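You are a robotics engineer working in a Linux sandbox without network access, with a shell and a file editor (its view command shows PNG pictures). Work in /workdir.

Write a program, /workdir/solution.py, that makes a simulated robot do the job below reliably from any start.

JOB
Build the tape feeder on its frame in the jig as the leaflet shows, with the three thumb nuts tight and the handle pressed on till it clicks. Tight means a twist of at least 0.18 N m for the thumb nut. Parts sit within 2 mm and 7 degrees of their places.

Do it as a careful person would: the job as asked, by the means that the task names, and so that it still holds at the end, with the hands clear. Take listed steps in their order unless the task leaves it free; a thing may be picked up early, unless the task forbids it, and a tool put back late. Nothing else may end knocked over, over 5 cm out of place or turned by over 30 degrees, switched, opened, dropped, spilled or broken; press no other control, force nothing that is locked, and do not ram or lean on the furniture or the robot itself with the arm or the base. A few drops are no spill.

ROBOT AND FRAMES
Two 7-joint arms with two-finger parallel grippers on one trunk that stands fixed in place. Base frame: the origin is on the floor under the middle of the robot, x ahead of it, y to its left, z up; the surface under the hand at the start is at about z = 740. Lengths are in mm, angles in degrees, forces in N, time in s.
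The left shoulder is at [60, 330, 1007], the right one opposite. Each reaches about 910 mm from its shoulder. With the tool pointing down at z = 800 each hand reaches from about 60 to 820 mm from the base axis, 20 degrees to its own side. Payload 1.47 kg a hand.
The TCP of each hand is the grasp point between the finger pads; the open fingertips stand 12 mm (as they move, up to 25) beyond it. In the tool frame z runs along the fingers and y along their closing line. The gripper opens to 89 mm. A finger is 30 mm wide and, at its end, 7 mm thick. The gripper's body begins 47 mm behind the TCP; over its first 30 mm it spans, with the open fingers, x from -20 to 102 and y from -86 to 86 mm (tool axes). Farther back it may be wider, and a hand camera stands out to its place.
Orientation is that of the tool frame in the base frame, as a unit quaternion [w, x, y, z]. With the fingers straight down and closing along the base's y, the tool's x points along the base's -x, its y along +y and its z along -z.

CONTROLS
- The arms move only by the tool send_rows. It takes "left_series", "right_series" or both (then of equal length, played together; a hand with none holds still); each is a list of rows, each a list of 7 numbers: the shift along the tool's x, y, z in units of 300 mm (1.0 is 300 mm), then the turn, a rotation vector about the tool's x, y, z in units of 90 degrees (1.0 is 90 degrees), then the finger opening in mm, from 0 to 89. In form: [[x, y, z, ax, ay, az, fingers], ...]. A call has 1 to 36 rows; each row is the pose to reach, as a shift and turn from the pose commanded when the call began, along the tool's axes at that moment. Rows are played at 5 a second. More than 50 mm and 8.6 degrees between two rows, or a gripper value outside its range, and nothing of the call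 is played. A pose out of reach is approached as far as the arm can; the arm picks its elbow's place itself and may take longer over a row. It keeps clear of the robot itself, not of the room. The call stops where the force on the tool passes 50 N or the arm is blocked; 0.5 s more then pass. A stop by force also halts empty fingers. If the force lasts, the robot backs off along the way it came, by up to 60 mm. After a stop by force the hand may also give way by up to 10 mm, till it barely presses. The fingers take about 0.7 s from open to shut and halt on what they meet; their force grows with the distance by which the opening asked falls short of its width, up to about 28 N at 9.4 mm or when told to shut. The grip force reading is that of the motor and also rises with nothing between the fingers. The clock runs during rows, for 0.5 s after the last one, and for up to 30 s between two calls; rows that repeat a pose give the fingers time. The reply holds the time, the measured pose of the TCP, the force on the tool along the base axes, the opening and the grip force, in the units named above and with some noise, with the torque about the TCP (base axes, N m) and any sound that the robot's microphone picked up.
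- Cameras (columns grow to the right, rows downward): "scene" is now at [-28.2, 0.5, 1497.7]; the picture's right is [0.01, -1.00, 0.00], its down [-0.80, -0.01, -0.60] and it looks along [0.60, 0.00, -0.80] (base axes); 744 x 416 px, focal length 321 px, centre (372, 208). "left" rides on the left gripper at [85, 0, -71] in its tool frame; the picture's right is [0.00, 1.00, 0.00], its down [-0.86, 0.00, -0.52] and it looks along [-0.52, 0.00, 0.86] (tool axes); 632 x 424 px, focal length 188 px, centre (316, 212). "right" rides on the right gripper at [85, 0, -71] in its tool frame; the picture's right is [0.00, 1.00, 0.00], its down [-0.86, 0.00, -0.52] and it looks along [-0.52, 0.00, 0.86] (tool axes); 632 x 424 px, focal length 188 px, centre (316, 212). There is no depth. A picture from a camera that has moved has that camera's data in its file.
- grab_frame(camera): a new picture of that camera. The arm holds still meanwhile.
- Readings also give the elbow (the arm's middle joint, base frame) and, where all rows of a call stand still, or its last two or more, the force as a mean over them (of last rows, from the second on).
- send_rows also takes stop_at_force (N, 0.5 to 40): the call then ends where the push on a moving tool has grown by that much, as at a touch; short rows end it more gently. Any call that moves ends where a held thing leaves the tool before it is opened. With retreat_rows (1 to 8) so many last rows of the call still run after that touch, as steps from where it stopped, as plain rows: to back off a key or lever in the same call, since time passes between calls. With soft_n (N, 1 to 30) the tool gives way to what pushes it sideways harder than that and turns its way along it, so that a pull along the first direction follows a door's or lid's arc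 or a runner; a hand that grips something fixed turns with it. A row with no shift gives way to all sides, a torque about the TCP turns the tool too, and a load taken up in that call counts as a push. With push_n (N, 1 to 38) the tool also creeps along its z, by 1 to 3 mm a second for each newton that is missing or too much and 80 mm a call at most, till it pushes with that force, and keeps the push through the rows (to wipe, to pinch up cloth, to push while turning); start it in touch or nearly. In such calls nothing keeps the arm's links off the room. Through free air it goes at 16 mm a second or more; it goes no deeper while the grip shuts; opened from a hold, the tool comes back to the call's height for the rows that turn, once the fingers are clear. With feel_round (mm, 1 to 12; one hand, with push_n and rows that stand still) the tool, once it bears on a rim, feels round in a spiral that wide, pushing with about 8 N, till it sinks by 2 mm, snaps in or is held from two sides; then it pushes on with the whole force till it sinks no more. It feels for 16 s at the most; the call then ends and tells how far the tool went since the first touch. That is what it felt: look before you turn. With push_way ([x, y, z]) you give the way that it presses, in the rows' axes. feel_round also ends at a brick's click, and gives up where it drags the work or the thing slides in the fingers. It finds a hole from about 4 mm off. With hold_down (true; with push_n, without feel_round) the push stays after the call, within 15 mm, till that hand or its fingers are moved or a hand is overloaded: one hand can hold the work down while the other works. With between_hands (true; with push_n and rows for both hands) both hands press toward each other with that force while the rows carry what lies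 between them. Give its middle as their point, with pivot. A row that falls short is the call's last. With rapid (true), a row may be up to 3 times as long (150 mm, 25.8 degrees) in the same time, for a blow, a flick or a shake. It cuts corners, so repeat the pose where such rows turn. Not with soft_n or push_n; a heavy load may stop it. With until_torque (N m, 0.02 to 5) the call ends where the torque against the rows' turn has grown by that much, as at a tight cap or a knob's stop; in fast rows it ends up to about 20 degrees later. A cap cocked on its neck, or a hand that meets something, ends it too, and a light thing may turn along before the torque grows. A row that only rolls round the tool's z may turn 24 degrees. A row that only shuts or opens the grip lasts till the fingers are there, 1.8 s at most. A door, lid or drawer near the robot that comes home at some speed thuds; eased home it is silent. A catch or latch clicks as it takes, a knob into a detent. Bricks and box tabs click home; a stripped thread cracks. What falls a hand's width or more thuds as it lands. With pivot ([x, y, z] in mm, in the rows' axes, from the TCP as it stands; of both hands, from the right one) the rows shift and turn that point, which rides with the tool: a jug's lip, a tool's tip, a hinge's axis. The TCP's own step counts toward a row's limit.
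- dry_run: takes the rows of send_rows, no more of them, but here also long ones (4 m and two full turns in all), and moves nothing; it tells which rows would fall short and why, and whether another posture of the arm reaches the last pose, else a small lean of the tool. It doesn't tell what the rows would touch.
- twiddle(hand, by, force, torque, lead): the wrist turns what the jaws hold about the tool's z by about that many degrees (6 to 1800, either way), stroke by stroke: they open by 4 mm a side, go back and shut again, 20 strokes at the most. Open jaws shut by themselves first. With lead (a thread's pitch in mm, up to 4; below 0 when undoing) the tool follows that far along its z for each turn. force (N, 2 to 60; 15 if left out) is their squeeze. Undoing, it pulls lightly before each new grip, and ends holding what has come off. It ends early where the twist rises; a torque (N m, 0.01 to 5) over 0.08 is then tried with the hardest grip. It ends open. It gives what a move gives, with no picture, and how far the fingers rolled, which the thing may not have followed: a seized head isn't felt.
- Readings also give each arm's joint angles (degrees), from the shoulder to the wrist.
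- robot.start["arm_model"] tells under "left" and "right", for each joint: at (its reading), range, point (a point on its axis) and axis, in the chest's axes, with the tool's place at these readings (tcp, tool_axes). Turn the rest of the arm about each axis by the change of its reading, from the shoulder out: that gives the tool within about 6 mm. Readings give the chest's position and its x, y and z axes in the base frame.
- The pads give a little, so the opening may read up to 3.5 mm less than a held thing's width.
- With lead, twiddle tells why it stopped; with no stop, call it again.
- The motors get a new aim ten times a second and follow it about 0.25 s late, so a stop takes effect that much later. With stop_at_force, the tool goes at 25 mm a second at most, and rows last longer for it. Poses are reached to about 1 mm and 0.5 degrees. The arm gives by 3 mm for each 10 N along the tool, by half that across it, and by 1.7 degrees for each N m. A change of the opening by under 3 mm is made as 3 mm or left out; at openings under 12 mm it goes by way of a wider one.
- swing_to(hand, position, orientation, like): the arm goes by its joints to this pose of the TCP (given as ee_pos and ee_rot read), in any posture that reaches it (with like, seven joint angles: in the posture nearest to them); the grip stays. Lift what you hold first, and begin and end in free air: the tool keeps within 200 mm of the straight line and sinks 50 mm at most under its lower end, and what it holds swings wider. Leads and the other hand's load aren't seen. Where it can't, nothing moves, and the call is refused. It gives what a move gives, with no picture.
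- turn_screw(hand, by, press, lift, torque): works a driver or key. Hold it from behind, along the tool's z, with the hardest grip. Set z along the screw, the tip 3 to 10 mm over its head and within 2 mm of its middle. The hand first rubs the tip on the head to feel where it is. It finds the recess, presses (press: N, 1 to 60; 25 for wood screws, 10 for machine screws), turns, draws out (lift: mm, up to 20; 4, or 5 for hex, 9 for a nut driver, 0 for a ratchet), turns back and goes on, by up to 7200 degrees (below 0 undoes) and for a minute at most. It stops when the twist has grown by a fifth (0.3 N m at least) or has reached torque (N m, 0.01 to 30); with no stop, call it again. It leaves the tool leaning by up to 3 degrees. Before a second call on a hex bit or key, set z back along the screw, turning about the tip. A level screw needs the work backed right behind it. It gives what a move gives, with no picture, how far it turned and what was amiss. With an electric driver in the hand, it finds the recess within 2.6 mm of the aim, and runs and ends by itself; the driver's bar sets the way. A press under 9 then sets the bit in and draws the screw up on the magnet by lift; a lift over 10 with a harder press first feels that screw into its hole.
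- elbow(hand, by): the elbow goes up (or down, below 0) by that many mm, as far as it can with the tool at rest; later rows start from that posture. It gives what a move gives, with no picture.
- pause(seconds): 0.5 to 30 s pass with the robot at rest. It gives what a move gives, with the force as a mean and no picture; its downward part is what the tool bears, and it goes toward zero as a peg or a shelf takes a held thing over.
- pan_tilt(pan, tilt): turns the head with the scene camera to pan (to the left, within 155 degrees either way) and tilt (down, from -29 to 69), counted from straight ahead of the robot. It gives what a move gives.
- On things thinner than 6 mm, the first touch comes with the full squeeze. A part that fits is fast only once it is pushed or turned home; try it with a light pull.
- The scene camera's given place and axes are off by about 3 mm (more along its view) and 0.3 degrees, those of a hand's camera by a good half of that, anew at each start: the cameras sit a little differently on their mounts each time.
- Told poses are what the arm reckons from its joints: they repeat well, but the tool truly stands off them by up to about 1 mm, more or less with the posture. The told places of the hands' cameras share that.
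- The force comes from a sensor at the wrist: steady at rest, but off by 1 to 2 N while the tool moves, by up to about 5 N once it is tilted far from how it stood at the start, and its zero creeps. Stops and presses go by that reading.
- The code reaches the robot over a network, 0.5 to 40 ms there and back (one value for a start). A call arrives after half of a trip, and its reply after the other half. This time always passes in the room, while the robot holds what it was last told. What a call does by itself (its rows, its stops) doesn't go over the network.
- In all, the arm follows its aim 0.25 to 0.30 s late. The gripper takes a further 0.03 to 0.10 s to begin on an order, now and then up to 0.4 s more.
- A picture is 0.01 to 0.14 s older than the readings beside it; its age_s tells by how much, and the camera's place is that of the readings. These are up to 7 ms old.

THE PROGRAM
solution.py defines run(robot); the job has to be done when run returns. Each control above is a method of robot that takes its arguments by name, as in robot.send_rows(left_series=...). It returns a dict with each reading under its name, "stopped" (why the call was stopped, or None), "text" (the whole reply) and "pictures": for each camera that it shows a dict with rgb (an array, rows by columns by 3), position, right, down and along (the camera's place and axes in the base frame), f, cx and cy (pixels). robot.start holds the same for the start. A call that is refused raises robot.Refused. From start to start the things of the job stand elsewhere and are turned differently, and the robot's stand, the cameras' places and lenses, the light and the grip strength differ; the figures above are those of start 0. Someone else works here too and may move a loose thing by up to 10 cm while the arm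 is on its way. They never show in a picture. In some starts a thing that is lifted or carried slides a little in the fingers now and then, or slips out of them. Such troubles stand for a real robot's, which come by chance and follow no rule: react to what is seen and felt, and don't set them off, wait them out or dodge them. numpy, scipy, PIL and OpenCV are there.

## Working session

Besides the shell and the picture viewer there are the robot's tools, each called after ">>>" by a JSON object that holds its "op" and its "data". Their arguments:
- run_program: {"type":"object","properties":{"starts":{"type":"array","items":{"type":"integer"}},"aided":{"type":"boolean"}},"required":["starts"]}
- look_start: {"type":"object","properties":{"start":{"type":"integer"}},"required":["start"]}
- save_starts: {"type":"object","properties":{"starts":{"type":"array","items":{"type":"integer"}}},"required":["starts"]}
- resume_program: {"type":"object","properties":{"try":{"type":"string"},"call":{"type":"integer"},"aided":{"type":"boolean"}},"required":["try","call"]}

Start 0 reads:
time_s: 0.0
left_ee_pos: [383.1, 259.8, 1085.7]
left_ee_rot: [0.0, 0.0, 1.0, 0.0]
left_force: [0.0, 0.0, 0.0]
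left_wrist_torque: [0.0, 0.0, 0.0]
left_gripper_width: 88.8
left_grip_force: 0.0
left_joint angles: [34.0, -30.0, -16.1, 124.1, -8.0, 85.0, -159.3]
left_elbow: [-17.0, 400.1, 1286.1]
right_ee_pos: [447.0, -117.0, 1041.8]
right_ee_rot: [0.0, -0.001, 1.0, -0.001]
right_force: [0.0, 0.0, 0.0]
right_wrist_torque: [0.0, 0.0, 0.0]
right_gripper_width: 88.8
right_grip_force: 0.1
right_joint angles: [39.9, -7.4, -10.3, 112.6, -1.5, 74.7, -150.0]
right_elbow: [76.0, -328.1, 1304.0]
chest position: [0.1, -0.0, 1006.9]
chest axes: [[1.0, -0.0002, 0.0], [0.0002, 1.0, 0.0], [0.0, 0.0, 1.0]]
head pan, tilt: [0.4, 53.4]
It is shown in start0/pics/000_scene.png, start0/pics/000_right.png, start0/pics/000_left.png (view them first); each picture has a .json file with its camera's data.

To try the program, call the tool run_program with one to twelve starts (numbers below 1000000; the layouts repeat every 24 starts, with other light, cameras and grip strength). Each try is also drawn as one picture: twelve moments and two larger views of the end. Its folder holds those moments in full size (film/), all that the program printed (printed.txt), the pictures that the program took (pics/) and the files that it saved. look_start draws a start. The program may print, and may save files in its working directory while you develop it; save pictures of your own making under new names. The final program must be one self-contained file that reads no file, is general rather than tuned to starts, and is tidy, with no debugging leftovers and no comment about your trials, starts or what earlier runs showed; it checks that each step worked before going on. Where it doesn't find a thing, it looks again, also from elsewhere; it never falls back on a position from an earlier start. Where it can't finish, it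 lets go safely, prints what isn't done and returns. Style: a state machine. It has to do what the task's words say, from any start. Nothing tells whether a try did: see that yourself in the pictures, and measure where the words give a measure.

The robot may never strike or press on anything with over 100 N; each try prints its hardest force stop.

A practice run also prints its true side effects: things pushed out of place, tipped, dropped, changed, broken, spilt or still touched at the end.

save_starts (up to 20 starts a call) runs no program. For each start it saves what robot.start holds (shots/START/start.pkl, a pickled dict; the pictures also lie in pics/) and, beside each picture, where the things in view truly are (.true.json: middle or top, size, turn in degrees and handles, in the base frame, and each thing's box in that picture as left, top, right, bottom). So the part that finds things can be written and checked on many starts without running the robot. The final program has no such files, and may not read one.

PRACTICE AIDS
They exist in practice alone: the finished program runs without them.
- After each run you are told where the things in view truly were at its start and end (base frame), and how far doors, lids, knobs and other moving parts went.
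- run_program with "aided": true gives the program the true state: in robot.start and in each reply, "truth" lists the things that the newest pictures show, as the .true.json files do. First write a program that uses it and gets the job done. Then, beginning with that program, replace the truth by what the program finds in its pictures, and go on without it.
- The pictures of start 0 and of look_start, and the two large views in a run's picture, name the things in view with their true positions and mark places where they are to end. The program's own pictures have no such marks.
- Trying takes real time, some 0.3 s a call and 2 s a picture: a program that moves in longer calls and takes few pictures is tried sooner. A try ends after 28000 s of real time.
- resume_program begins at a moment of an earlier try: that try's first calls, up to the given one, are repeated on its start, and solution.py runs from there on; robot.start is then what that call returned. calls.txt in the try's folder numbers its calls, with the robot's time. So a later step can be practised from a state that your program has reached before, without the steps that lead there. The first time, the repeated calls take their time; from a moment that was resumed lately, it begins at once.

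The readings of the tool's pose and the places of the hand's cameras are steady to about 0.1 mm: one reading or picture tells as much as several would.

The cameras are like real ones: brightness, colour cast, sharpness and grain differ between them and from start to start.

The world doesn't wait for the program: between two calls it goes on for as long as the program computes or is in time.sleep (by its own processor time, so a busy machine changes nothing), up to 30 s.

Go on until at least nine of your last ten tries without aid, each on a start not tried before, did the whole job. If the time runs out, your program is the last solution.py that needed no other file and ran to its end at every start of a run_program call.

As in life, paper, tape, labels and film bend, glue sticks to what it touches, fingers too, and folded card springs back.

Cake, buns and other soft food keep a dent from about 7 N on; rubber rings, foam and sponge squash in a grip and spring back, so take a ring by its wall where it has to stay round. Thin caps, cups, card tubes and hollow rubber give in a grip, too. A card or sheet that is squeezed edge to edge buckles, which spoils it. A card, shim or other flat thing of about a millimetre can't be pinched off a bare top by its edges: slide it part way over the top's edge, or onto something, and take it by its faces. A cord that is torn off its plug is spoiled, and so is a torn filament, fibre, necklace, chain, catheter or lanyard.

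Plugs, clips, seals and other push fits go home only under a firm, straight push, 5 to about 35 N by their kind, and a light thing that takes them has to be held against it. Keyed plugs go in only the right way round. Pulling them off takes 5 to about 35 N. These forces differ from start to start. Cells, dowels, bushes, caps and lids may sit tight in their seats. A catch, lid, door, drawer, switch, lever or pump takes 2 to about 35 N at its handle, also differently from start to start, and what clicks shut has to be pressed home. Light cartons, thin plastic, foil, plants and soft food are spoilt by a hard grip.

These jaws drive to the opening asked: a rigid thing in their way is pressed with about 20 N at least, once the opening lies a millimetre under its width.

```bash
cd /workdir; ls -laR . | head -50; cat start0/pics/*.json; nproc; free -g; python3 -V; pip list 2>/dev/null
```

```text
.:
total 16
drwxr-xr-x  4 agent agent 4096 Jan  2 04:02 .
drwxr-xr-x 22 root  root  4096 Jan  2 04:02 ..
drwxr-xr-x  2 agent agent 4096 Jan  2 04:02 pics
drwxr-xr-x  3 agent agent 4096 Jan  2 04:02 start0

./pics:
total 8
drwxr-xr-x 2 agent agent 4096 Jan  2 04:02 .
drwxr-xr-x 4 agent agent 4096 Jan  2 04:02 ..

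./start0:
total 12
drwxr-xr-x 3 agent agent 4096 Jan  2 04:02 .
drwxr-xr-x 4 agent agent 4096 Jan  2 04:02 ..
drwxr-xr-x 2 agent agent 4096 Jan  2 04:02 pics

./start0/pics:
total 1180
drwxr-xr-x 2 agent agent   4096 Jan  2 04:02 .
drwxr-xr-x 3 agent agent   4096 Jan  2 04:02 ..
-rw-r--r-- 1 agent agent    195 Jan  1  1970 000_left.json
-rw-r--r-- 1 agent agent 421195 Jan  1  1970 000_left.png
-rw-r--r-- 1 agent agent    196 Jan  1  1970 000_right.json
-rw-r--r-- 1 agent agent 372619 Jan  1  1970 000_right.png
-rw-r--r-- 1 agent agent    191 Jan  1  1970 000_scene.json
-rw-r--r-- 1 agent agent 391439 Jan  1  1970 000_scene.png
{"position": [297.3, 259.5, 1156.5], "right": [-0.0001, 1.0, -0.0006], "down": [0.8563, 0.0003, 0.5164], "along": [0.5164, -0.0004, -0.8563], "f": 187.8, "cx": 316.0, "cy": 212.0, "age_s": 0.044}{"position": [362.4, -116.6, 1112.4], "right": [-0.0011, 1.0, -0.0027], "down": [0.8558, 0.0023, 0.5174], "along": [0.5174, -0.0017, -0.8558], "f": 187.8, "cx": 316.0, "cy": 212.0, "age_s": 0.032}{"position": [-28.2, 0.5, 1497.7], "right": [0.0071, -1.0, 0.0], "down": [-0.8027, -0.0057, -0.5964], "along": [0.5963, 0.0042, -0.8027], "f": 320.8, "cx": 372.0, "cy": 208.0, "age_s": 0.054}2
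               total        used        free      shared  buff/cache   available
Mem:               3           0           3           0           0           3
Swap:              0           0           0
Python 3.13.15
```

View /workdir/start0/pics/000_scene.png

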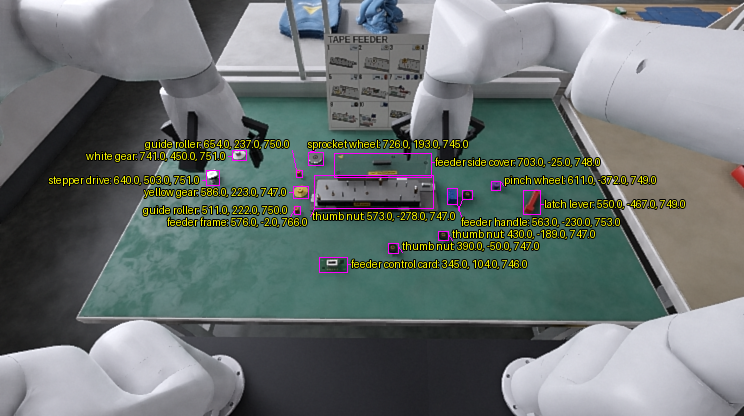

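View /workdir/start0/pics/000_right.png

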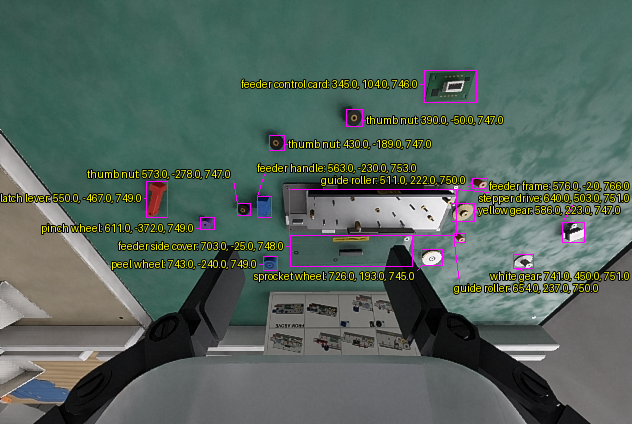

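View /workdir/start0/pics/000_left.png

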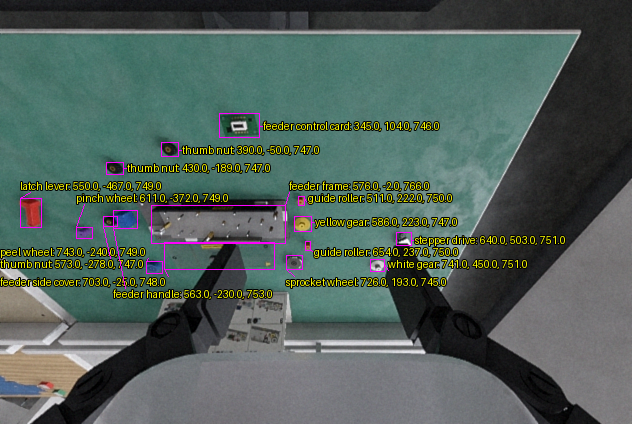

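>>> {"op": "save_starts", "data": {"starts": [0,1,2,3,4,5,6,7,8,9,10,11]}}

```text
shots/0: start.pkl, pics/000_scene.true.json, pics/000_right.true.json, pics/000_left.true.json
shots/1: start.pkl, pics/000_scene.true.json, pics/000_right.true.json, pics/000_left.true.json
shots/2: start.pkl, pics/000_scene.true.json, pics/000_right.true.json, pics/000_left.true.json
shots/3: start.pkl, pics/000_scene.true.json, pics/000_right.true.json, pics/000_left.true.json
shots/4: start.pkl, pics/000_scene.true.json, pics/000_right.true.json, pics/000_left.true.json
shots/5: start.pkl, pics/000_scene.true.json, pics/000_right.true.json, pics/000_left.true.json
shots/6: start.pkl, pics/000_scene.true.json, pics/000_right.true.json, pics/000_left.true.json
shots/7: start.pkl, pics/000_scene.true.json, pics/000_right.true.json, pics/000_left.true.json
shots/8: start.pkl, pics/000_scene.true.json, pics/000_right.true.json, pics/000_left.true.json
shots/9: start.pkl, pics/000_scene.true.json, pics/000_right.true.json, pics/000_left.true.json
shots/10: start.pkl, pics/000_scene.true.json, pics/000_right.true.json, pics/000_left.true.json
shots/11: start.pkl, pics/000_scene.true.json, pics/000_right.true.json, pics/000_left.true.json
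```

>>> {"op": "look_start", "data": {"start": 1}}

```text
time_s: 0.0
left_ee_pos: [568.0, 245.0, 1000.6]
left_ee_rot: [0.001, 0.001, 1.0, 0.0]
left_force: [0.0, 0.0, 0.0]
left_wrist_torque: [0.0, 0.0, 0.0]
left_gripper_width: 88.8
left_grip_force: 0.1
left_joint angles: [121.5, -30.8, -96.1, 100.8, -31.4, 77.6, -148.2]
left_elbow: [185.1, 435.0, 1256.0]
right_ee_pos: [365.3, -141.9, 1090.6]
right_ee_rot: [0.0, 0.0, 1.0, 0.0]
right_force: [0.0, 0.0, 0.0]
right_wrist_torque: [0.0, 0.0, 0.0]
right_gripper_width: 88.8
right_grip_force: 0.0
right_joint angles: [59.0, -25.1, -21.1, 119.1, -8.9, 84.6, -139.5]
right_elbow: [35.0, -408.0, 1292.9]
chest position: [0.0, 0.0, 1007.0]
chest axes: [[1.0, -0.0002, 0.0], [0.0002, 1.0, 0.0], [0.0, 0.0, 1.0]]
head pan, tilt: [-10.1, 51.7]
pictures: runs/002_start1/pics/000_scene.png, runs/002_start1/pics/000_right.png, runs/002_start1/pics/000_left.png
```

```bash
cd /workdir; cat shots/0/pics/000_scene.true.json; echo; python3 -c "
import pickle
d=pickle.load(open('shots/0/start.pkl','rb'))
for k,v in d.items():
    if k=='pictures':
        for c,p in v.items(): print(c,{a:(b.shape if a=='rgb' else b) for a,b in p.items()})
    else: print(k,v)
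"; python3 -c "import numpy,scipy,cv2,PIL;print(numpy.__version__,scipy.__version__,cv2.__version__,PIL.__version__)"; ls shots/0/pics; which gcc cc g++ clang; python3 -c "import matplotlib"
```

```text
{"time_s": 0.0, "things": [{"name": "white gear", "centre": [741.0, 450.0, 751.0], "size": [41.0, 41.0, 21.0], "yaw": 120.0, "tilt": 0, "foot_top_z": [740.0, 761.0], "box": [232, 150, 246, 160]}, {"name": "yellow gear", "centre": [586.0, 223.0, 747.0], "size": [43.0, 43.0, 14.0], "yaw": -114.0, "tilt": 0, "foot_top_z": [740.0, 754.0], "box": [293, 186, 308, 198]}, {"name": "sprocket wheel", "centre": [726.0, 193.0, 745.0], "size": [47.0, 47.0, 10.0], "yaw": -100.0, "tilt": 0, "foot_top_z": [740.0, 750.0], "box": [308, 152, 323, 165]}, {"name": "stepper drive", "centre": [640.0, 503.0, 751.0], "size": [28.0, 51.0, 21.0], "yaw": 125.0, "tilt": 0, "foot_top_z": [740.0, 761.0], "box": [206, 170, 219, 185]}, {"name": "feeder control card", "centre": [345.0, 104.0, 746.0], "size": [70.0, 40.0, 13.0], "yaw": -87.0, "tilt": 0, "foot_top_z": [740.0, 753.0], "box": [319, 257, 347, 272]}, {"name": "guide roller", "centre": [654.0, 237.0, 750.0], "size": [14.0, 14.0, 20.0], "yaw": 93.0, "tilt": 0, "foot_top_z": [740.0, 761.0], "box": [296, 170, 302, 177]}, {"name": "guide roller", "centre": [511.0, 222.0, 750.0], "size": [14.0, 14.0, 20.0], "yaw": -21.0, "tilt": 0, "foot_top_z": [740.0, 761.0], "box": [294, 206, 300, 214]}, {"name": "peel wheel", "centre": [743.0, -240.0, 749.0], "size": [36.0, 36.0, 17.0], "yaw": 21.0, "tilt": 0, "foot_top_z": [740.0, 757.0]}, {"name": "pinch wheel", "centre": [611.0, -372.0, 749.0], "size": [22.0, 22.0, 17.0], "yaw": -141.0, "tilt": 0, "foot_top_z": [740.0, 757.0], "box": [491, 181, 500, 190]}, {"name": "latch lever", "centre": [550.0, -467.0, 749.0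], "size": [90.0, 20.0, 19.0], "yaw": 146.0, "tilt": 0, "foot_top_z": [740.0, 759.0], "box": [523, 190, 540, 214]}, {"name": "feeder side cover", "centre": [703.0, -25.0, 748.0], "size": [306.0, 100.0, 17.0], "yaw": -87.0, "tilt": 0, "foot_top_z": [740.0, 757.0], "box": [334, 153, 431, 177]}, {"name": "thumb nut", "centre": [430.0, -189.0, 747.0], "size": [26.0, 26.0, 14.0], "yaw": 51.0, "tilt": 0, "foot_top_z": [740.0, 754.0], "box": [438, 231, 448, 240]}, {"name": "thumb nut", "centre": [390.0, -50.0, 747.0], "size": [26.0, 26.0, 14.0], "yaw": -39.0, "tilt": 0, "foot_top_z": [740.0, 754.0], "box": [388, 243, 398, 253]}, {"name": "thumb nut", "centre": [573.0, -278.0, 747.0], "size": [26.0, 26.0, 14.0], "yaw": -10.0, "tilt": 0, "foot_top_z": [740.0, 754.0], "box": [462, 190, 472, 199]}, {"name": "feeder handle", "centre": [563.0, -230.0, 753.0], "size": [38.0, 22.0, 26.0], "yaw": -4.0, "tilt": 0, "foot_top_z": [740.0, 766.0], "box": [447, 188, 457, 204]}, {"name": "feeder frame", "centre": [576.0, -2.0, 766.0], "size": [352.0, 102.0, 37.0], "yaw": -90.0, "tilt": 0, "foot_top_z": [748.0, 785.0], "box": [314, 175, 433, 208]}]}
stopped None
text time_s: 0.0
left_ee_pos: [383.1, 259.8, 1085.7]
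left_ee_rot: [0.0, 0.0, 1.0, 0.0]
left_force: [0.0, 0.0, 0.0]
left_wrist_torque: [0.0, 0.0, 0.0]
left_gripper_width: 88.8
left_grip_force: 0.0
left_joint angles: [34.0, -30.0, -16.1, 124.1, -8.0, 85.0, -159.3]
left_elbow: [-17.0, 400.1, 1286.1]
right_ee_pos: [447.0, -117.0, 1041.8]
right_ee_rot: [0.0, -0.001, 1.0, -0.001]
right_force: [0.0, 0.0, 0.0]
right_wrist_torque: [0.0, 0.0, 0.0]
right_gripper_width: 88.8
right_grip_force: 0.1
right_joint angles: [39.9, -7.4, -10.3, 112.6, -1.5, 74.7, -150.0]
right_elbow: [76.0, -328.1, 1304.0]
chest position: [0.1, -0.0, 1006.9]
chest axes: [[1.0, -0.0002, 0.0], [0.0002, 1.0, 0.0], [0.0, 0.0, 1.0]]
head pan, tilt: [0.4, 53.4]
time_s 0.0
left_ee_pos [383.1, 259.8, 1085.7]
left_ee_rot [0.0, 0.0, 1.0, 0.0]
left_force [0.0, 0.0, 0.0]
left_wrist_torque [0.0, 0.0, 0.0]
left_gripper_width 88.8
left_grip_force 0.0
left_joint angles [34.0, -30.0, -16.1, 124.1, -8.0, 85.0, -159.3]
left_elbow [-17.0, 400.1, 1286.1]
right_ee_pos [447.0, -117.0, 1041.8]
right_ee_rot [0.0, -0.001, 1.0, -0.001]
right_force [0.0, 0.0, 0.0]
right_wrist_torque [0.0, 0.0, 0.0]
right_gripper_width 88.8
right_grip_force 0.1
right_joint angles [39.9, -7.4, -10.3, 112.6, -1.5, 74.7, -150.0]
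right_elbow [76.0, -328.1, 1304.0]
chest position [0.1, -0.0, 1006.9]
chest axes [[1.0, -0.0002, 0.0], [0.0002, 1.0, 0.0], [0.0, 0.0, 1.0]]
head pan, tilt [0.4, 53.4]
scene {'position': array([-2.8200e+01,  5.0000e-01,  1.4977e+03]), 'right': array([ 0.0071, -1.    ,  0.    ]), 'down': array([-0.8027, -0.0057, -0.5964]), 'along': array([ 0.5963,  0.0042, -0.8027]), 'f': 320.8, 'cx': 372.0, 'cy': 208.0, 'age_s': 0.054, 'rgb': (416, 744, 3)}
right {'position': array([ 362.4, -116.6, 1112.4]), 'right': array([-0.0011,  1.    , -0.0027]), 'down': array([0.8558, 0.0023, 0.5174]), 'along': array([ 0.5174, -0.0017, -0.8558]), 'f': 187.8, 'cx': 316.0, 'cy': 212.0, 'age_s': 0.032, 'rgb': (424, 632, 3)}
left {'position': array([ 297.3,  259.5, 1156.5]), 'right': array([-1.e-04,  1.e+00, -6.e-04]), 'down': array([8.563e-01, 3.000e-04, 5.164e-01]), 'along': array([ 5.164e-01, -4.000e-04, -8.563e-01]), 'f': 187.8, 'cx': 316.0, 'cy': 212.0, 'age_s': 0.044, 'rgb': (424, 632, 3)}
arm_model {'left': {'at': [34.0, -30.02, -16.06, 124.09, -7.99, 85.01, -159.28], 'range': [[-175.0, 175.0], [-116.0, 118.0], [-175.0, 175.0], [-3.0, 181.0], [-175.0, 175.0], [-95.0, 178.0], [-175.0, 175.0]], 'point': [[60.0, 330.0, 0.0], [60.0, 330.0, 0.0], [-61.5, 412.0, 253.7], [-17.2, 399.6, 278.9], [312.0, 286.7, 325.5], [312.0, 286.7, 325.5], [383.1, 259.8, 228.5]], 'axis': [[0.0, 0.0, -1.0], [0.5592, 0.829, 0.0], [0.4148, -0.2798, -0.8658], [0.3388, 0.9306, -0.1384], [-0.9318, 0.3522, 0.0872], [0.3536, 0.9354, 0.0001], [0.0001, -0.0001, 1.0]], 'slides': [False, False, False, False, False, False, False], 'tcp': [383.1, 259.8, 78.7], 'tool_axes': [[-1.0, -0.0002, 0.0001], [-0.0002, 1.0, 0.0001], [-0.0001, 0.0001, -1.0]]}, 'right': {'at': [39.85, -7.37, -10.28, 112.57, -1.47, 74.71, -150.02], 'range': [[-175.0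, 175.0], [-116.0, 118.0], [-175.0, 175.0], [-3.0, 181.0], [-175.0, 175.0], [-95.0, 178.0], [-175.0, 175.0]], 'point': [[60.0, -330.0, 0.0], [60.0, -330.0, 0.0], [31.1, -354.1, 290.6], [76.5, -328.5, 297.2], [381.1, -154.6, 281.5], [381.1, -154.6, 281.5], [447.0, -116.7, 184.5]], 'axis': [[0.0, 0.0, 1.0], [-0.6408, 0.7677, 0.0], [-0.0985, -0.0823, 0.9917], [-0.4947, 0.8688, 0.0229], [0.8352, 0.4825, -0.2641], [-0.5007, 0.8656, -0.0019], [0.0007, -0.0018, -1.0]], 'slides': [False, False, False, False, False, False, False], 'tcp': [447.1, -117.0, 34.7], 'tool_axes': [[-1.0, -0.0011, -0.0007], [-0.0011, 1.0, -0.0018], [0.0007, -0.0018, -1.0]]}}
2.3.5 1.16.1 4.12.0 12.3.0
000_left.json
000_left.png
000_left.true.json
000_right.json
000_right.png
000_right.true.json
000_scene.json
000_scene.png
000_scene.true.jsonwhich: no gcc in (/usr/local/sbin:/usr/local/bin:/usr/sbin:/usr/bin:/sbin:/bin)
which: no cc in (/usr/local/sbin:/usr/local/bin:/usr/sbin:/usr/bin:/sbin:/bin)
which: no g++ in (/usr/local/sbin:/usr/local/bin:/usr/sbin:/usr/bin:/sbin:/bin)
which: no clang in (/usr/local/sbin:/usr/local/bin:/usr/sbin:/usr/bin:/sbin:/bin)
Traceback (most recent call last):
  File "<string>", line 1, in <module>
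    import matplotlib
ModuleNotFoundError: No module named 'matplotlib'
```

View /workdir/runs/002_start1/pics/000_scene.png

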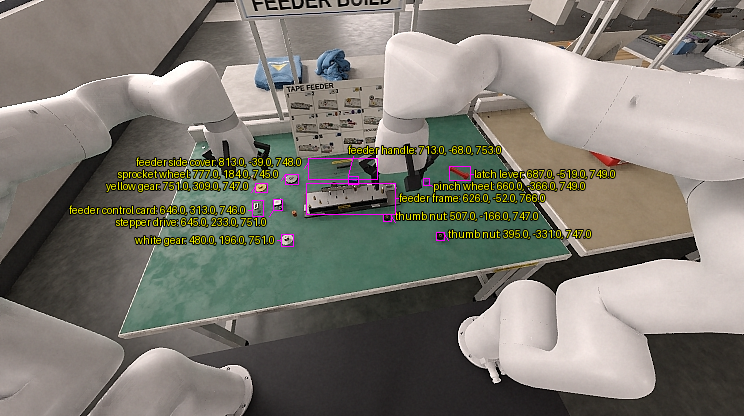

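>>> {"op": "save_starts", "data": {"starts": [12,13,14,15,16,17,18,19,20,21,22,23]}}

```text
shots/12: start.pkl, pics/000_scene.true.json, pics/000_right.true.json, pics/000_left.true.json
shots/13: start.pkl, pics/000_scene.true.json, pics/000_right.true.json, pics/000_left.true.json
shots/14: start.pkl, pics/000_scene.true.json, pics/000_right.true.json, pics/000_left.true.json
shots/15: start.pkl, pics/000_scene.true.json, pics/000_right.true.json, pics/000_left.true.json
shots/16: start.pkl, pics/000_scene.true.json, pics/000_right.true.json, pics/000_left.true.json
shots/17: start.pkl, pics/000_scene.true.json, pics/000_right.true.json, pics/000_left.true.json
shots/18: start.pkl, pics/000_scene.true.json, pics/000_right.true.json, pics/000_left.true.json
shots/19: start.pkl, pics/000_scene.true.json, pics/000_right.true.json, pics/000_left.true.json
shots/20: start.pkl, pics/000_scene.true.json, pics/000_right.true.json, pics/000_left.true.json
shots/21: start.pkl, pics/000_scene.true.json, pics/000_right.true.json, pics/000_left.true.json
shots/22: start.pkl, pics/000_scene.true.json, pics/000_right.true.json, pics/000_left.true.json
shots/23: start.pkl, pics/000_scene.true.json, pics/000_right.true.json, pics/000_left.true.json
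```

```bash
cd /workdir; cat > layouts.py <<'E'
import json,glob,pickle
import numpy as np
def things(s):
    out=[]
    for c in ['scene','left','right']:
        for t in json.load(open(f'shots/{s}/pics/000_{c}.true.json'))['things']:
            if not any(o['name']==t['name'] and o['centre']==t['centre'] for o in out): out.append(t)
    return out
if __name__=='__main__':
  by={}
  for s in range(24):
    T=things(s)
    for t in T: by.setdefault(t['name'],[]).append((s,t))
  for n,l in by.items():
    print(n,len(l),set(tuple(t['size']) for s,t in l), set(tuple(t['foot_top_z']) for s,t in l), set(t['tilt'] for s,t in l))
    print('   ',' '.join(f"{s}:({t['centre'][0]:.0f},{t['centre'][1]:.0f},{t['yaw']:.0f})" for s,t in l))
E
python3 layouts.py
```

```text
white gear 24 {(41.0, 41.0, 21.0)} {(740.0, 761.0)} {0}
    0:(741,450,120) 1:(480,196,-111) 2:(713,261,-75) 3:(672,128,-36) 4:(625,248,-149) 5:(443,-60,73) 6:(543,432,179) 7:(446,313,126) 8:(408,72,9) 9:(695,264,-16) 10:(506,305,170) 11:(460,100,-93) 12:(532,332,106) 13:(425,377,-117) 14:(478,48,60) 15:(644,308,-7) 16:(460,174,87) 17:(473,447,-26) 18:(345,265,59) 19:(424,191,134) 20:(728,373,-171) 21:(518,157,79) 22:(795,344,-157) 23:(760,148,-134)
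yellow gear 24 {(43.0, 43.0, 14.0)} {(740.0, 754.0)} {0}
    0:(586,223,-114) 1:(751,309,-25) 2:(443,154,123) 3:(755,186,-43) 4:(397,415,165) 5:(599,447,47) 6:(600,260,96) 7:(371,46,-24) 8:(831,232,-105) 9:(438,130,-151) 10:(373,387,100) 11:(816,451,-144) 12:(677,371,-71) 13:(394,31,-4) 14:(647,457,-78) 15:(738,388,-166) 16:(542,440,-152) 17:(709,471,-23) 18:(656,407,18) 19:(657,244,125) 20:(425,111,3) 21:(831,247,-6) 22:(451,127,-104) 23:(755,232,-96)
sprocket wheel 24 {(47.0, 47.0, 10.0)} {(740.0, 750.0)} {0}
    0:(726,193,-100) 1:(777,184,-163) 2:(650,374,-163) 3:(381,220,22) 4:(535,219,-177) 5:(636,187,-114) 6:(553,161,-17) 7:(580,279,-78) 8:(908,218,179) 9:(604,306,12) 10:(383,5,135) 11:(633,347,169) 12:(437,106,52) 13:(356,112,151) 14:(385,288,-33) 15:(493,229,83) 16:(534,277,95) 17:(660,401,-93) 18:(685,553,-132) 19:(371,61,123) 20:(623,482,-53) 21:(688,227,-16) 22:(753,217,128) 23:(539,160,3)
stepper drive 24 {(28.0, 51.0, 21.0)} {(740.0, 761.0)} {0}
    0:(640,503,125) 1:(645,233,-84) 2:(460,7,-145) 3:(724,385,45) 4:(743,162,-49) 5:(690,428,43) 6:(682,88,-170) 7:(684,337,27) 8:(318,198,-179) 9:(445,265,171) 10:(422,229,-138) 11:(776,348,167) 12:(553,423,-103) 13:(518,304,-133) 14:(806,426,58) 15:(776,220,18) 16:(376,274,172) 17:(733,251,-135) 18:(759,344,-58) 19:(768,422,-20) 20:(635,286,-64) 21:(602,343,-90) 22:(597,279,117) 23:(497,54,145)
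feeder control card 24 {(70.0, 40.0, 13.0)} {(740.0, 753.0)} {0}
    0:(345,104,-87) 1:(646,313,-174) 2:(609,142,33) 3:(582,241,-179) 4:(398,279,-5) 5:(720,295,152) 6:(781,141,-135) 7:(800,374,-60) 8:(670,258,-3) 9:(753,380,-19) 10:(647,374,-12) 11:(431,359,0) 12:(680,471,89) 13:(682,291,-50) 14:(627,581,-64) 15:(881,245,27) 16:(748,299,65) 17:(369,173,157) 18:(403,385,61) 19:(866,300,110) 20:(735,236,-121) 21:(760,122,-90) 22:(758,436,-20) 23:(866,309,92)
guide roller 48 {(14.0, 14.0, 20.0)} {(740.0, 761.0)} {0}
    0:(654,237,93) 0:(511,222,-21) 1:(807,339,-27) 1:(584,170,-8) 2:(445,240,86) 2:(750,174,165) 3:(437,90,82) 3:(522,149,33) 4:(593,404,13) 4:(690,406,-27) 5:(508,227,-129) 5:(702,233,-22) 6:(353,21,-139) 6:(761,223,-68) 7:(414,400,-19) 7:(498,426,96) 8:(740,314,-4) 8:(442,241,21) 9:(890,413,-174) 9:(445,458,49) 10:(498,129,-167) 10:(565,280,-91) 11:(832,224,-162) 11:(671,278,-80) 12:(795,506,14) 12:(352,193,-35) 13:(482,372,-27) 13:(778,233,98) 14:(631,337,-20) 14:(781,300,-108) 15:(641,153,-46) 15:(502,343,-142) 16:(542,362,-7) 16:(886,392,116) 17:(584,275,-8) 17:(742,328,174) 18:(654,119,3) 18:(849,400,-143) 19:(460,305,63) 19:(588,364,139) 20:(514,271,97) 20:(462,303,97) 21:(333,176,28) 21:(708,283,56) 22:(700,321,59) 22:(417,191,3) 23:(525,-124,44) 23:(714,321,172)
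peel wheel 24 {(36.0, 36.0, 17.0)} {(740.0, 757.0)} {0}
    0:(743,-240,21) 1:(783,-394,-95) 2:(883,-391,19) 3:(383,-233,34) 4:(635,-321,128) 5:(439,-130,92) 6:(816,-331,-102) 7:(766,-338,-31) 8:(423,-29,-113) 9:(560,-180,105) 10:(438,-93,-167) 11:(520,-15,87) 12:(540,-258,115) 13:(463,-14,-132) 14:(442,-224,9) 15:(555,-397,-81) 16:(436,-365,109) 17:(396,-188,130) 18:(365,109,-38) 19:(881,-274,161) 20:(392,-128,-100) 21:(363,-441,-136) 22:(453,38,109) 23:(451,-380,92)
pinch wheel 24 {(22.0, 22.0, 17.0)} {(740.0, 757.0)} {0}
    0:(611,-372,-141) 1:(660,-366,46) 2:(374,-387,69) 3:(491,-96,24) 4:(756,-315,-99) 5:(471,-185,41) 6:(428,-432,63) 7:(447,-58,-106) 8:(730,-237,147) 9:(623,-170,-121) 10:(796,-181,-24) 11:(695,-324,-47) 12:(624,-201,-150) 13:(777,-255,-34) 14:(745,-137,-29) 15:(774,-316,169) 16:(594,-289,170) 17:(436,-93,-117) 18:(456,-177,62) 19:(534,-422,-122) 20:(840,-264,-112) 21:(344,-134,-41) 22:(897,-303,-127) 23:(459,-213,-165)
latch lever 24 {(90.0, 20.0, 19.0)} {(740.0, 759.0)} {0}
    0:(550,-467,146) 1:(687,-519,-143) 2:(562,-391,72) 3:(623,-511,74) 4:(709,-487,52) 5:(711,-316,-18) 6:(407,-108,-21) 7:(497,-401,-25) 8:(556,-244,-116) 9:(439,-312,-178) 10:(645,-376,-14) 11:(731,-216,150) 12:(709,-173,58) 13:(618,-355,74) 14:(459,-63,-93) 15:(674,-323,4) 16:(762,-388,141) 17:(624,-356,11) 18:(553,-164,145) 19:(358,-265,-8) 20:(490,-290,118) 21:(842,-519,155) 22:(460,-56,-62) 23:(723,-433,-3)
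feeder side cover 24 {(306.0, 100.0, 17.0)} {(740.0, 757.0)} {0}
    0:(703,-25,-87) 1:(813,-39,92) 2:(739,-82,-85) 3:(734,-88,-92) 4:(761,-70,-83) 5:(811,-73,-90) 6:(753,-117,-94) 7:(722,15,95) 8:(710,45,-83) 9:(722,26,85) 10:(746,26,-81) 11:(781,13,-96) 12:(707,74,-87) 13:(710,-16,-86) 14:(710,116,-93) 15:(763,-80,-83) 16:(708,-42,91) 17:(747,46,87) 18:(747,82,-90) 19:(726,-43,-85) 20:(720,-12,-87) 21:(718,-92,-96) 22:(723,-38,90) 23:(777,-68,-100)
thumb nut 72 {(26.0, 26.0, 14.0)} {(740.0, 754.0)} {0}
    0:(430,-189,51) 0:(390,-50,-39) 0:(573,-278,-10) 1:(707,11,-163) 1:(507,-166,-25) 1:(395,-331,57) 2:(792,-372,176) 2:(369,-453,49) 2:(697,-379,-132) 3:(775,-348,-75) 3:(599,-370,82) 3:(353,-368,172) 4:(414,-12,159) 4:(415,-247,-163) 4:(547,-306,-159) 5:(449,-282,155) 5:(600,-411,115) 5:(632,-293,72) 6:(537,-468,-100) 6:(625,-337,135) 6:(297,-345,84) 7:(858,-233,84) 7:(646,-239,161) 7:(868,-341,134) 8:(493,-316,-65) 8:(707,-379,43) 8:(648,-377,102) 9:(461,-199,26) 9:(598,-310,-141) 9:(680,-177,52) 10:(376,-188,-165) 10:(682,-486,164) 10:(662,-234,-80) 11:(825,-197,106) 11:(563,-216,28) 11:(607,-270,-176) 12:(502,-135,-37) 12:(336,-58,-109) 12:(376,-122,111) 13:(439,-295,124) 13:(524,-330,96) 13:(481,-223,-54) 14:(636,-210,157) 14:(591,-290,-61) 14:(565,-158,-7) 15:(818,-444,-6) 15:(516,-198,48) 15:(657,-424,6) 16:(589,-351,124) 16:(495,-63,-16) 16:(463,-140,146) 17:(720,-264,-46) 17:(770,-334,53) 17:(780,-272,-133) 18:(681,-180,-127) 18:(662,-95,145) 18:(838,-125,-42) 19:(641,-531,-49) 19:(413,-162,60) 19:(454,-325,-17) 20:(763,-452,-85) 20:(713,-203,4) 20:(641,-318,23) 21:(519,-391,-132) 21:(653,-355,-83) 21:(716,-286,-117) 22:(644,-318,-31) 22:(707,-365,126) 22:(651,-247,93) 23:(752,-344,124) 23:(621,-419,-179) 23:(543,-507,-108)
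feeder handle 24 {(38.0, 22.0, 26.0)} {(740.0, 766.0)} {0}
    0:(563,-230,-4) 1:(713,-68,66) 2:(723,-281,127) 3:(425,-474,21) 4:(631,-397,-177) 5:(658,-432,-170) 6:(642,-467,72) 7:(605,-369,4) 8:(660,-243,11) 9:(673,-271,88) 10:(729,-285,-110) 11:(753,-389,-149) 12:(453,-33,-180) 13:(679,-316,177) 14:(913,-221,-41) 15:(632,-500,-67) 16:(844,-287,72) 17:(522,-288,50) 18:(390,-80,88) 19:(668,-276,-40) 20:(576,-309,-20) 21:(713,-462,14) 22:(510,-366,-92) 23:(610,-339,168)
feeder frame 24 {(352.0, 102.0, 37.0)} {(748.0, 785.0)} {0}
    0:(576,-2,-90) 1:(626,-52,-90) 2:(576,-102,-90) 3:(576,-102,-90) 4:(576,-2,-90) 5:(626,-52,-90) 6:(576,-102,-90) 7:(576,-2,-90) 8:(576,-2,-90) 9:(576,48,-90) 10:(576,-2,-90) 11:(626,48,-90) 12:(576,98,-90) 13:(576,-2,-90) 14:(576,98,-90) 15:(626,-52,-90) 16:(576,-2,-90) 17:(576,-2,-90) 18:(576,98,-90) 19:(576,-52,-90) 20:(576,-2,-90) 21:(576,-102,-90) 22:(576,-2,-90) 23:(626,-102,-90)
```

```bash
cd /workdir; mkdir -p dev; cat > dev/base.py <<'E'
import math, pickle, time
import numpy as np
import cv2
from scipy.spatial.transform import Rotation as Rot

def q2R(q): return Rot.from_quat([q[1],q[2],q[3],q[0]]).as_matrix()
def R2q(R):
    q=Rot.from_matrix(R).as_quat(); return [float(q[3]),float(q[0]),float(q[1]),float(q[2])]
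def Rz(a): return Rot.from_euler('z',a,degrees=True).as_matrix()
def Ry(a): return Rot.from_euler('y',a,degrees=True).as_matrix()
def Rx(a): return Rot.from_euler('x',a,degrees=True).as_matrix()
DOWN=np.diag([-1.,1.,-1.])
def down(yaw=0,pitch=0): return Rz(yaw)@Ry(-pitch)@DOWN

class Bot:
    def __init__(s,robot):
        s.r=robot; s.last=robot.start
        s.grip={h:min(89.,robot.start[h+'_gripper_width']) for h in('left','right')}
    def pose(s,h): return np.array(s.last[h+'_ee_pos'],float), q2R(s.last[h+'_ee_rot'])
    def move(s,h,p,R=None,g=None,step=45,rot=8,hold=0,**kw):
        p0,R0=s.pose(h)
        if R is None: R=R0
        if g is not None: s.grip[h]=g
        d=R0.T@(np.array(p,float)-p0); rv=np.degrees(Rot.from_matrix(R0.T@R).as_rotvec())
        n=max(1,int(math.ceil(max(np.linalg.norm(d)/step,np.linalg.norm(rv)/rot))))
        if n+hold>36:
            f=30/n
            s.move(h,p0+R0@d*f,R0@Rot.from_rotvec(np.radians(rv*f)).as_matrix(),g,step,rot,0,**kw)
            return s.move(h,p,R,g,step,rot,hold,**kw)
        rows=[[*map(float,d*i/n/300),*map(float,rv*i/n/90),float(s.grip[h])] for i in range(1,n+1)]
        rows+= [rows[-1]]*hold
        s.last=s.r.send_rows(**{h+'_series':rows},**kw)
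        return s.last
    def pic(s,c):
        r=s.r.grab_frame(camera=c)
        return r['pictures'][c]
E
cat > dev/e1.py <<'E'
def run(robot):
    b=Bot(robot)
    r=b.move('left',[400,400,1050],down())
    print(r['text']); print(r.keys(), r['pictures'].keys())
    b.move('right',[560,0,1000],down())
    r=robot.grab_frame(camera='right'); print(r['text'],r.keys())
    R=down(0,59)
    for p in ([720,0,950],[830,-70,900],[830,70,900],[840,70,1010],[840,-70,1010]):
        r=b.move('right',p,R); print(r['text'])
        b.pic('right')
    b.move('right',[600,0,950],down())
    for y in (-120,0,120):
        b.move('right',[610,y,830],down()); b.pic('right')
    for y in (120,0,-120):
        b.move('right',[590,y,830],down(0,-31)); b.pic('right')
E
cat dev/base.py dev/e1.py > solution.py
```

```text
(no output)
```

>>> {"op": "run_program", "data": {"starts": [0], "aided": true}}

```text
start 0: the program ran to its end; ended at 28 s after 26 calls; force stops 0; side effects: none; picture: runs/004_start0/film.png
truly, at the start (base frame, mm): white gear middle [741.0, 450.0, 751.0], turned 120.0 degrees; yellow gear middle [586.0, 223.0, 747.0], turned -114.0 degrees; sprocket wheel middle [726.0, 193.0, 745.0], turned -100.0 degrees; stepper drive middle [640.0, 503.0, 751.0], turned 125.0 degrees; feeder control card middle [345.0, 104.0, 746.0], turned -87.0 degrees; guide roller middle [654.0, 237.0, 750.0], turned 93.0 degrees; guide roller middle [511.0, 222.0, 750.0], turned -21.0 degrees; peel wheel middle [743.0, -240.0, 749.0], turned 21.0 degrees; pinch wheel middle [611.0, -372.0, 749.0], turned -141.0 degrees; latch lever middle [550.0, -467.0, 749.0], turned 146.0 degrees; feeder side cover middle [703.0, -25.0, 748.0], turned -87.0 degrees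; thumb nut middle [430.0, -189.0, 747.0], turned 51.0 degrees; thumb nut middle [390.0, -50.0, 747.0], turned -39.0 degrees; thumb nut middle [573.0, -278.0, 747.0], turned -10.0 degrees; feeder handle middle [563.0, -230.0, 753.0], turned -4.0 degrees; feeder frame middle [576.0, -2.0, 766.0], turned -90.0 degrees
truly, at the end (base frame, mm): white gear middle [741.0, 450.0, 751.0], turned 120.0 degrees; yellow gear middle [586.0, 223.0, 747.0], turned -114.0 degrees; sprocket wheel middle [726.0, 193.0, 745.0], turned -100.0 degrees; stepper drive middle [640.0, 503.0, 751.0], turned 125.0 degrees; feeder control card middle [345.0, 104.0, 746.0], turned -87.0 degrees; guide roller middle [654.0, 237.0, 750.0], turned 93.0 degrees; guide roller middle [511.0, 222.0, 750.0], turned -21.0 degrees; peel wheel middle [743.0, -240.0, 749.0], turned 21.0 degrees; pinch wheel middle [611.0, -372.0, 749.0], turned -141.0 degrees; latch lever middle [550.0, -467.0, 749.0], turned 146.0 degrees; feeder side cover middle [703.0, -25.0, 748.0], turned -87.0 degrees; thumb nut middle [430.0, -189.0, 747.0], turned 51.0 degrees; thumb nut middle [390.0, -50.0, 747.0], turned -39.0 degrees; thumb nut middle [573.0, -278.0, 747.0], turned -10.0 degrees; feeder handle middle [563.0, -230.0, 753.0], turned -4.0 degrees; feeder frame middle [576.0, -2.0, 766.0], turned -90.0 degrees
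]
chest axes: [[1.0, 0.0, 0.0], [0.0, 1.0, 0.0], [0.0, 0.0, 1.0]]
head pan, tilt: [0.4, 53.4]
time_s: 10.8
left_ee_pos: [399.5, 399.7, 1050.1]
left_ee_rot: [0.0, 0.0, 1.0, 0.0]
left_force: [0.2, 0.5, -0.2]
left_wrist_torque: [-0.06, 0.04, 0.01]
left_gripper_width: 88.8
left_grip_force: 0.1
left_joint angles: [34.1, -33.2, -35.0, 127.3, -18.5, 81.3, -173.3]
left_elbow: [-26.1, 425.0, 1276.1]
right_ee_pos: [830.4, 69.1, 900.0]
right_ee_rot: [0.492, 0.002, 0.871, -0.001]
right_force: [-2.5, -1.5, -0.6]
right_wrist_torque: [0.11, -0.25, 0.16]
right_gripper_width: 88.8
right_grip_force: 0.0
right_joint angles: [39.4, 69.4, -22.5, 45.2, -37.2, 22.5, -110.0]
right_elbow: [298.1, -161.2, 1065.0]
right joints allow a turn about the tool's z of: [320.0, -70.0]
chest position: [0.1, -0.0, 1006.9]
chest axes: [[1.0, 0.0, -0.0001], [0.0, 1.0, 0.0], [0.0001, 0.0, 1.0]]
head pan, tilt: [0.4, 53.4]
time_s: 12.3
left_ee_pos: [399.4, 399.8, 1050.1]
left_ee_rot: [0.0, 0.0, 1.0, 0.0]
left_force: [0.3, 0.8, 0.2]
left_wrist_torque: [-0.12, 0.04, 0.01]
left_gripper_width: 88.8
left_grip_force: 0.0
left_joint angles: [34.1, -33.2, -35.0, 127.3, -18.5, 81.3, -173.3]
left_elbow: [-26.1, 425.0, 1276.1]
right_ee_pos: [839.6, 69.5, 1010.6]
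right_ee_rot: [0.492, -0.002, 0.87, 0.0]
right_force: [-2.0, -1.6, -0.5]
right_wrist_torque: [0.11, -0.2, 0.18]
right_gripper_width: 88.8
right_grip_force: 0.0
right_joint angles: [35.1, 68.3, -13.8, 29.9, -31.3, 35.3, -126.3]
right_elbow: [305.0, -172.9, 1068.2]
right joints allow a turn about the tool's z of: [320.0, -50.0]
chest position: [0.2, -0.0, 1006.9]
chest axes: [[1.0, 0.0, -0.0001], [0.0, 1.0, 0.0], [0.0001, 0.0, 1.0]]
head pan, tilt: [0.4, 53.4]
time_s: 13.8
left_ee_pos: [399.5, 399.6, 1050.1]
left_ee_rot: [0.0, 0.0, 1.0, 0.0]
left_force: [0.3, 0.2, 0.0]
left_wrist_torque: [-0.03, 0.03, 0.0]
left_gripper_width: 88.8
left_grip_force: 0.1
left_joint angles: [34.1, -33.2, -35.0, 127.3, -18.5, 81.3, -173.3]
left_elbow: [-26.1, 425.0, 1276.1]
right_ee_pos: [840.1, -71.2, 1009.8]
right_ee_rot: [0.494, -0.001, 0.869, 0.0]
right_force: [-1.7, -2.5, 0.3]
right_wrist_torque: [0.19, -0.12, 0.24]
right_gripper_width: 88.8
right_grip_force: 0.1
right_joint angles: [32.1, 45.1, -21.0, 72.7, -37.8, 10.6, -121.4]
right_elbow: [275.1, -217.0, 1179.2]
right joints allow a turn about the tool's z of: [360.0, -60.0]
chest position: [0.1, -0.1, 1006.9]
chest axes: [[1.0, -0.0001, 0.0], [0.0001, 1.0, 0.0001], [0.0, -0.0001, 1.0]]
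head pan, tilt: [0.4, 53.4]
```

```bash
cd /workdir; ls runs/004_start0 runs/004_start0/*/; cat runs/004_start0/calls.txt; head -50 runs/004_start0/printed.txt
```

```text
runs/004_start0:
calls.txt
film
film.png
pics
printed.txt
solution.py

runs/004_start0/film/:
00_0s.png
01_0s.png
02_6s.png
03_6s.png
04_12s.png
05_12s.png
06_19s.png
07_19s.png
08_25s.png
09_25s.png
10_28s.png
11_28s.png

runs/004_start0/pics/:
000_left.json
000_left.png
000_right.json
000_right.png
000_scene.json
000_scene.png
003_right.json
003_right.png
006_right.json
006_right.png
008_right.json
008_right.png
010_right.json
010_right.png
013_right.json
013_right.png
015_right.json
015_right.png
019_right.json
019_right.png
021_right.json
021_right.png
023_right.json
023_right.png
025_right.json
025_right.png
028_right.json
028_right.png
030_right.json
030_right.png
1 1.4 s send_rows
2 3.5 s send_rows
3 3.5 s grab_frame
4 6.5 s send_rows
5 6.5 s grab_frame
6 8.7 s send_rows
7 8.7 s grab_frame
8 10.8 s send_rows
9 10.8 s grab_frame
10 12.3 s send_rows
11 12.3 s grab_frame
12 13.8 s send_rows
13 13.8 s grab_frame
14 16.8 s send_rows
15 19.1 s send_rows
16 19.1 s grab_frame
17 21.1 s send_rows
18 21.1 s grab_frame
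19 22.4 s send_rows
20 22.4 s grab_frame
21 24.0 s send_rows
22 24.0 s grab_frame
23 25.0 s send_rows
24 25.1 s grab_frame
25 27.7 s send_rows
26 27.8 s grab_frame
time_s: 1.4
left_ee_pos: [400.0, 400.0, 1049.8]
left_ee_rot: [0.0, 0.001, 1.0, -0.001]
left_force: [0.2, 0.0, 0.0]
left_wrist_torque: [0.0, 0.01, 0.02]
left_gripper_width: 88.8
left_grip_force: 0.1
left_joint angles: [34.3, -33.1, -35.2, 127.2, -18.4, 81.3, -173.5]
left_elbow: [-24.9, 425.1, 1276.0]
right_ee_pos: [446.9, -117.1, 1041.7]
right_ee_rot: [0.001, -0.001, 1.0, -0.001]
right_force: [-0.2, 0.1, -0.1]
right_wrist_torque: [-0.02, -0.02, 0.0]
right_gripper_width: 88.8
right_grip_force: 0.2
right_joint angles: [39.8, -7.4, -10.3, 112.6, -1.5, 74.7, -150.0]
right_elbow: [76.0, -328.9, 1304.1]
left joints allow a turn about the tool's z of: [60.0, -360.0]
chest position: [0.1, -0.1, 1006.9]
chest axes: [[1.0, 0.0001, 0.0], [-0.0001, 1.0, 0.0001], [0.0, -0.0001, 1.0]]
head pan, tilt: [0.4, 53.4]
dict_keys(['stopped', 'text', 'time_s', 'left_ee_pos', 'left_ee_rot', 'left_force', 'left_wrist_torque', 'left_gripper_width', 'left_grip_force', 'left_joint angles', 'left_elbow', 'right_ee_pos', 'right_ee_rot', 'right_force', 'right_wrist_torque', 'right_gripper_width', 'right_grip_force', 'right_joint angles', 'right_elbow', "left joints allow a turn about the tool's z of", 'chest position', 'chest axes', 'head pan, tilt', 'truth', 'pictures']) dict_keys([])
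taken dict_keys(['stopped', 'text', 'taken', 'truth', 'pictures'])
time_s: 6.5
left_ee_pos: [399.4, 399.7, 1050.1]
left_ee_rot: [0.0, 0.0, 1.0, 0.0]
left_force: [-0.2, 0.1, -0.1]
left_wrist_torque: [-0.02, -0.01, 0.02]
left_gripper_width: 88.8
left_grip_force: 0.0
left_joint angles: [34.1, -33.2, -35.0, 127.3, -18.5, 81.3, -173.3]
left_elbow: [-26.1, 425.0, 1276.1]
right_ee_pos: [719.6, 0.3, 949.2]
right_ee_rot: [0.492, -0.001, 0.87, 0.001]
right_force: [-2.2, -1.5, 0.0]
right_wrist_torque: [0.11, -0.18, 0.16]
right_gripper_width: 88.8
right_grip_force: 0.1
right_joint angles: [67.4, 43.2, -51.6, 97.2, -48.1, 1.9, -92.0]
right_elbow: [183.8, -139.0, 1198.0]
right joints allow a turn about the tool's z of: [360.0, -100.0]
chest position: [0.1, -0.0, 1006.9]
chest axes: [[1.0, 0.0, 0.0], [0.0, 1.0, 0.0], [0.0, 0.0, 1.0]]
head pan, tilt: [0.4, 53.4]
time_s: 8.7
left_ee_pos: [399.4, 399.8, 1050.1]
left_ee_rot: [0.0, 0.0, 1.0, 0.0]
left_force: [-0.2, 0.1, 0.2]
left_wrist_torque: [-0.02, -0.01, 0.01]
left_gripper_width: 88.8
```

View /workdir/runs/004_start0/film.png

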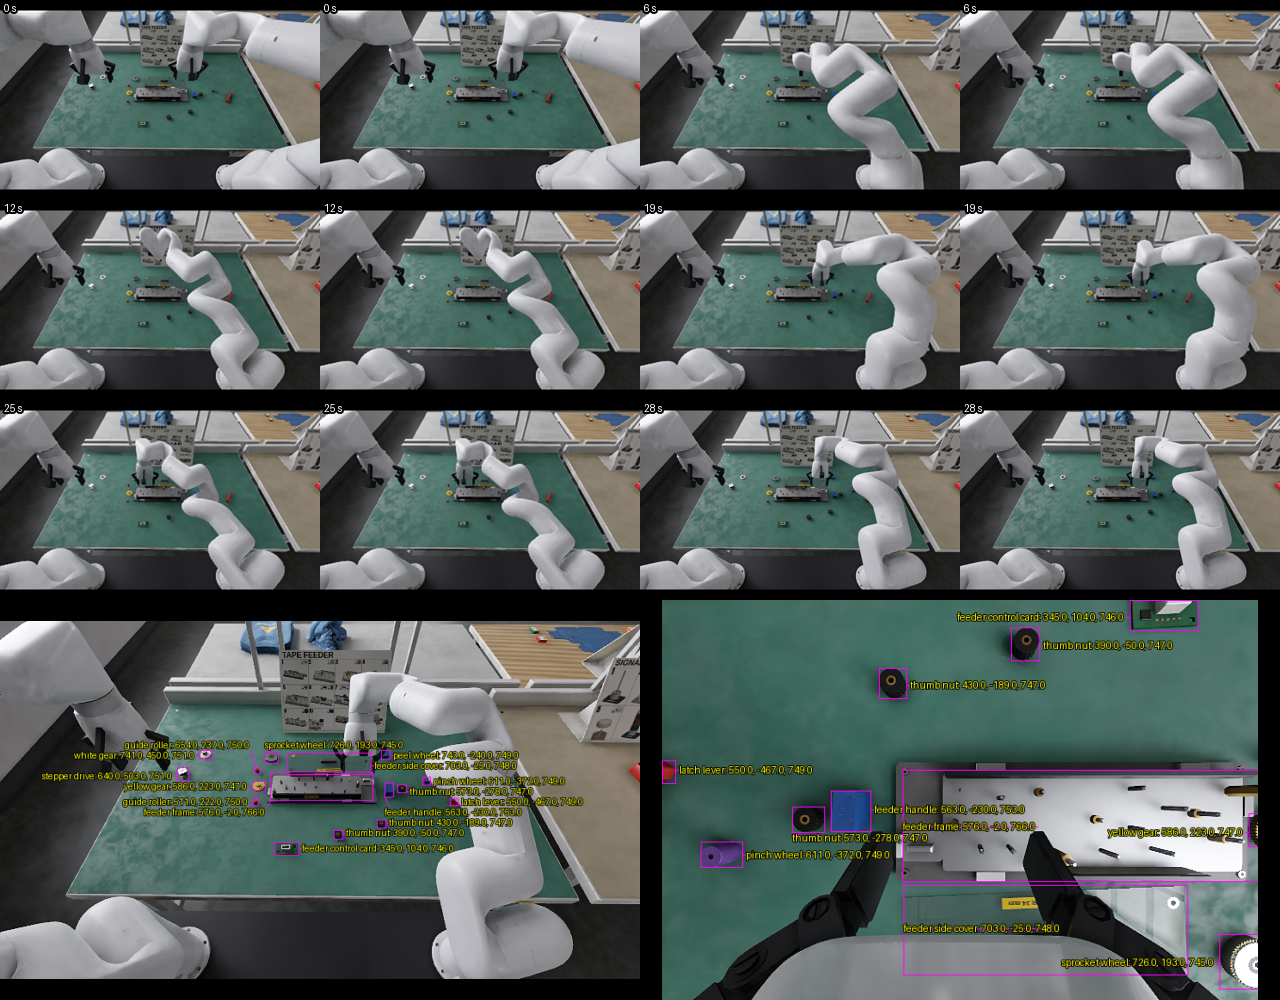

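```bash
cd /workdir; cat > dev/v.py <<'E'
import sys,cv2,numpy as np
# usage: v.py out scale rot files...   (file[:x0,y0,x1,y1])
out=sys.argv[1]; sc=float(sys.argv[2]); rot=int(sys.argv[3]); cols=int(sys.argv[4])
ims=[]
for f in sys.argv[5:]:
    box=None
    if ':' in f: f,b=f.split(':'); box=list(map(int,b.split(',')))
    im=cv2.imread(f)
    if box: im=im[box[1]:box[3],box[0]:box[2]]
    if rot: im=im[::-1,::-1]
    ims.append(cv2.resize(im,None,fx=sc,fy=sc,interpolation=cv2.INTER_CUBIC if sc>=1 else cv2.INTER_AREA))
H=max(i.shape[0] for i in ims);W=max(i.shape[1] for i in ims)
rows=(len(ims)+cols-1)//cols
o=np.zeros((rows*H,cols*W,3),np.uint8)
for k,i in enumerate(ims): o[k//cols*H:k//cols*H+i.shape[0],k%cols*W:k%cols*W+i.shape[1]]=i
cv2.imwrite(out,o)
E
P=runs/004_start0/pics; python3 dev/v.py /tmp/a.png 1.2 1 2 $P/008_right.png $P/010_right.png $P/013_right.png $P/015_right.png
```

```text
(no output)
```

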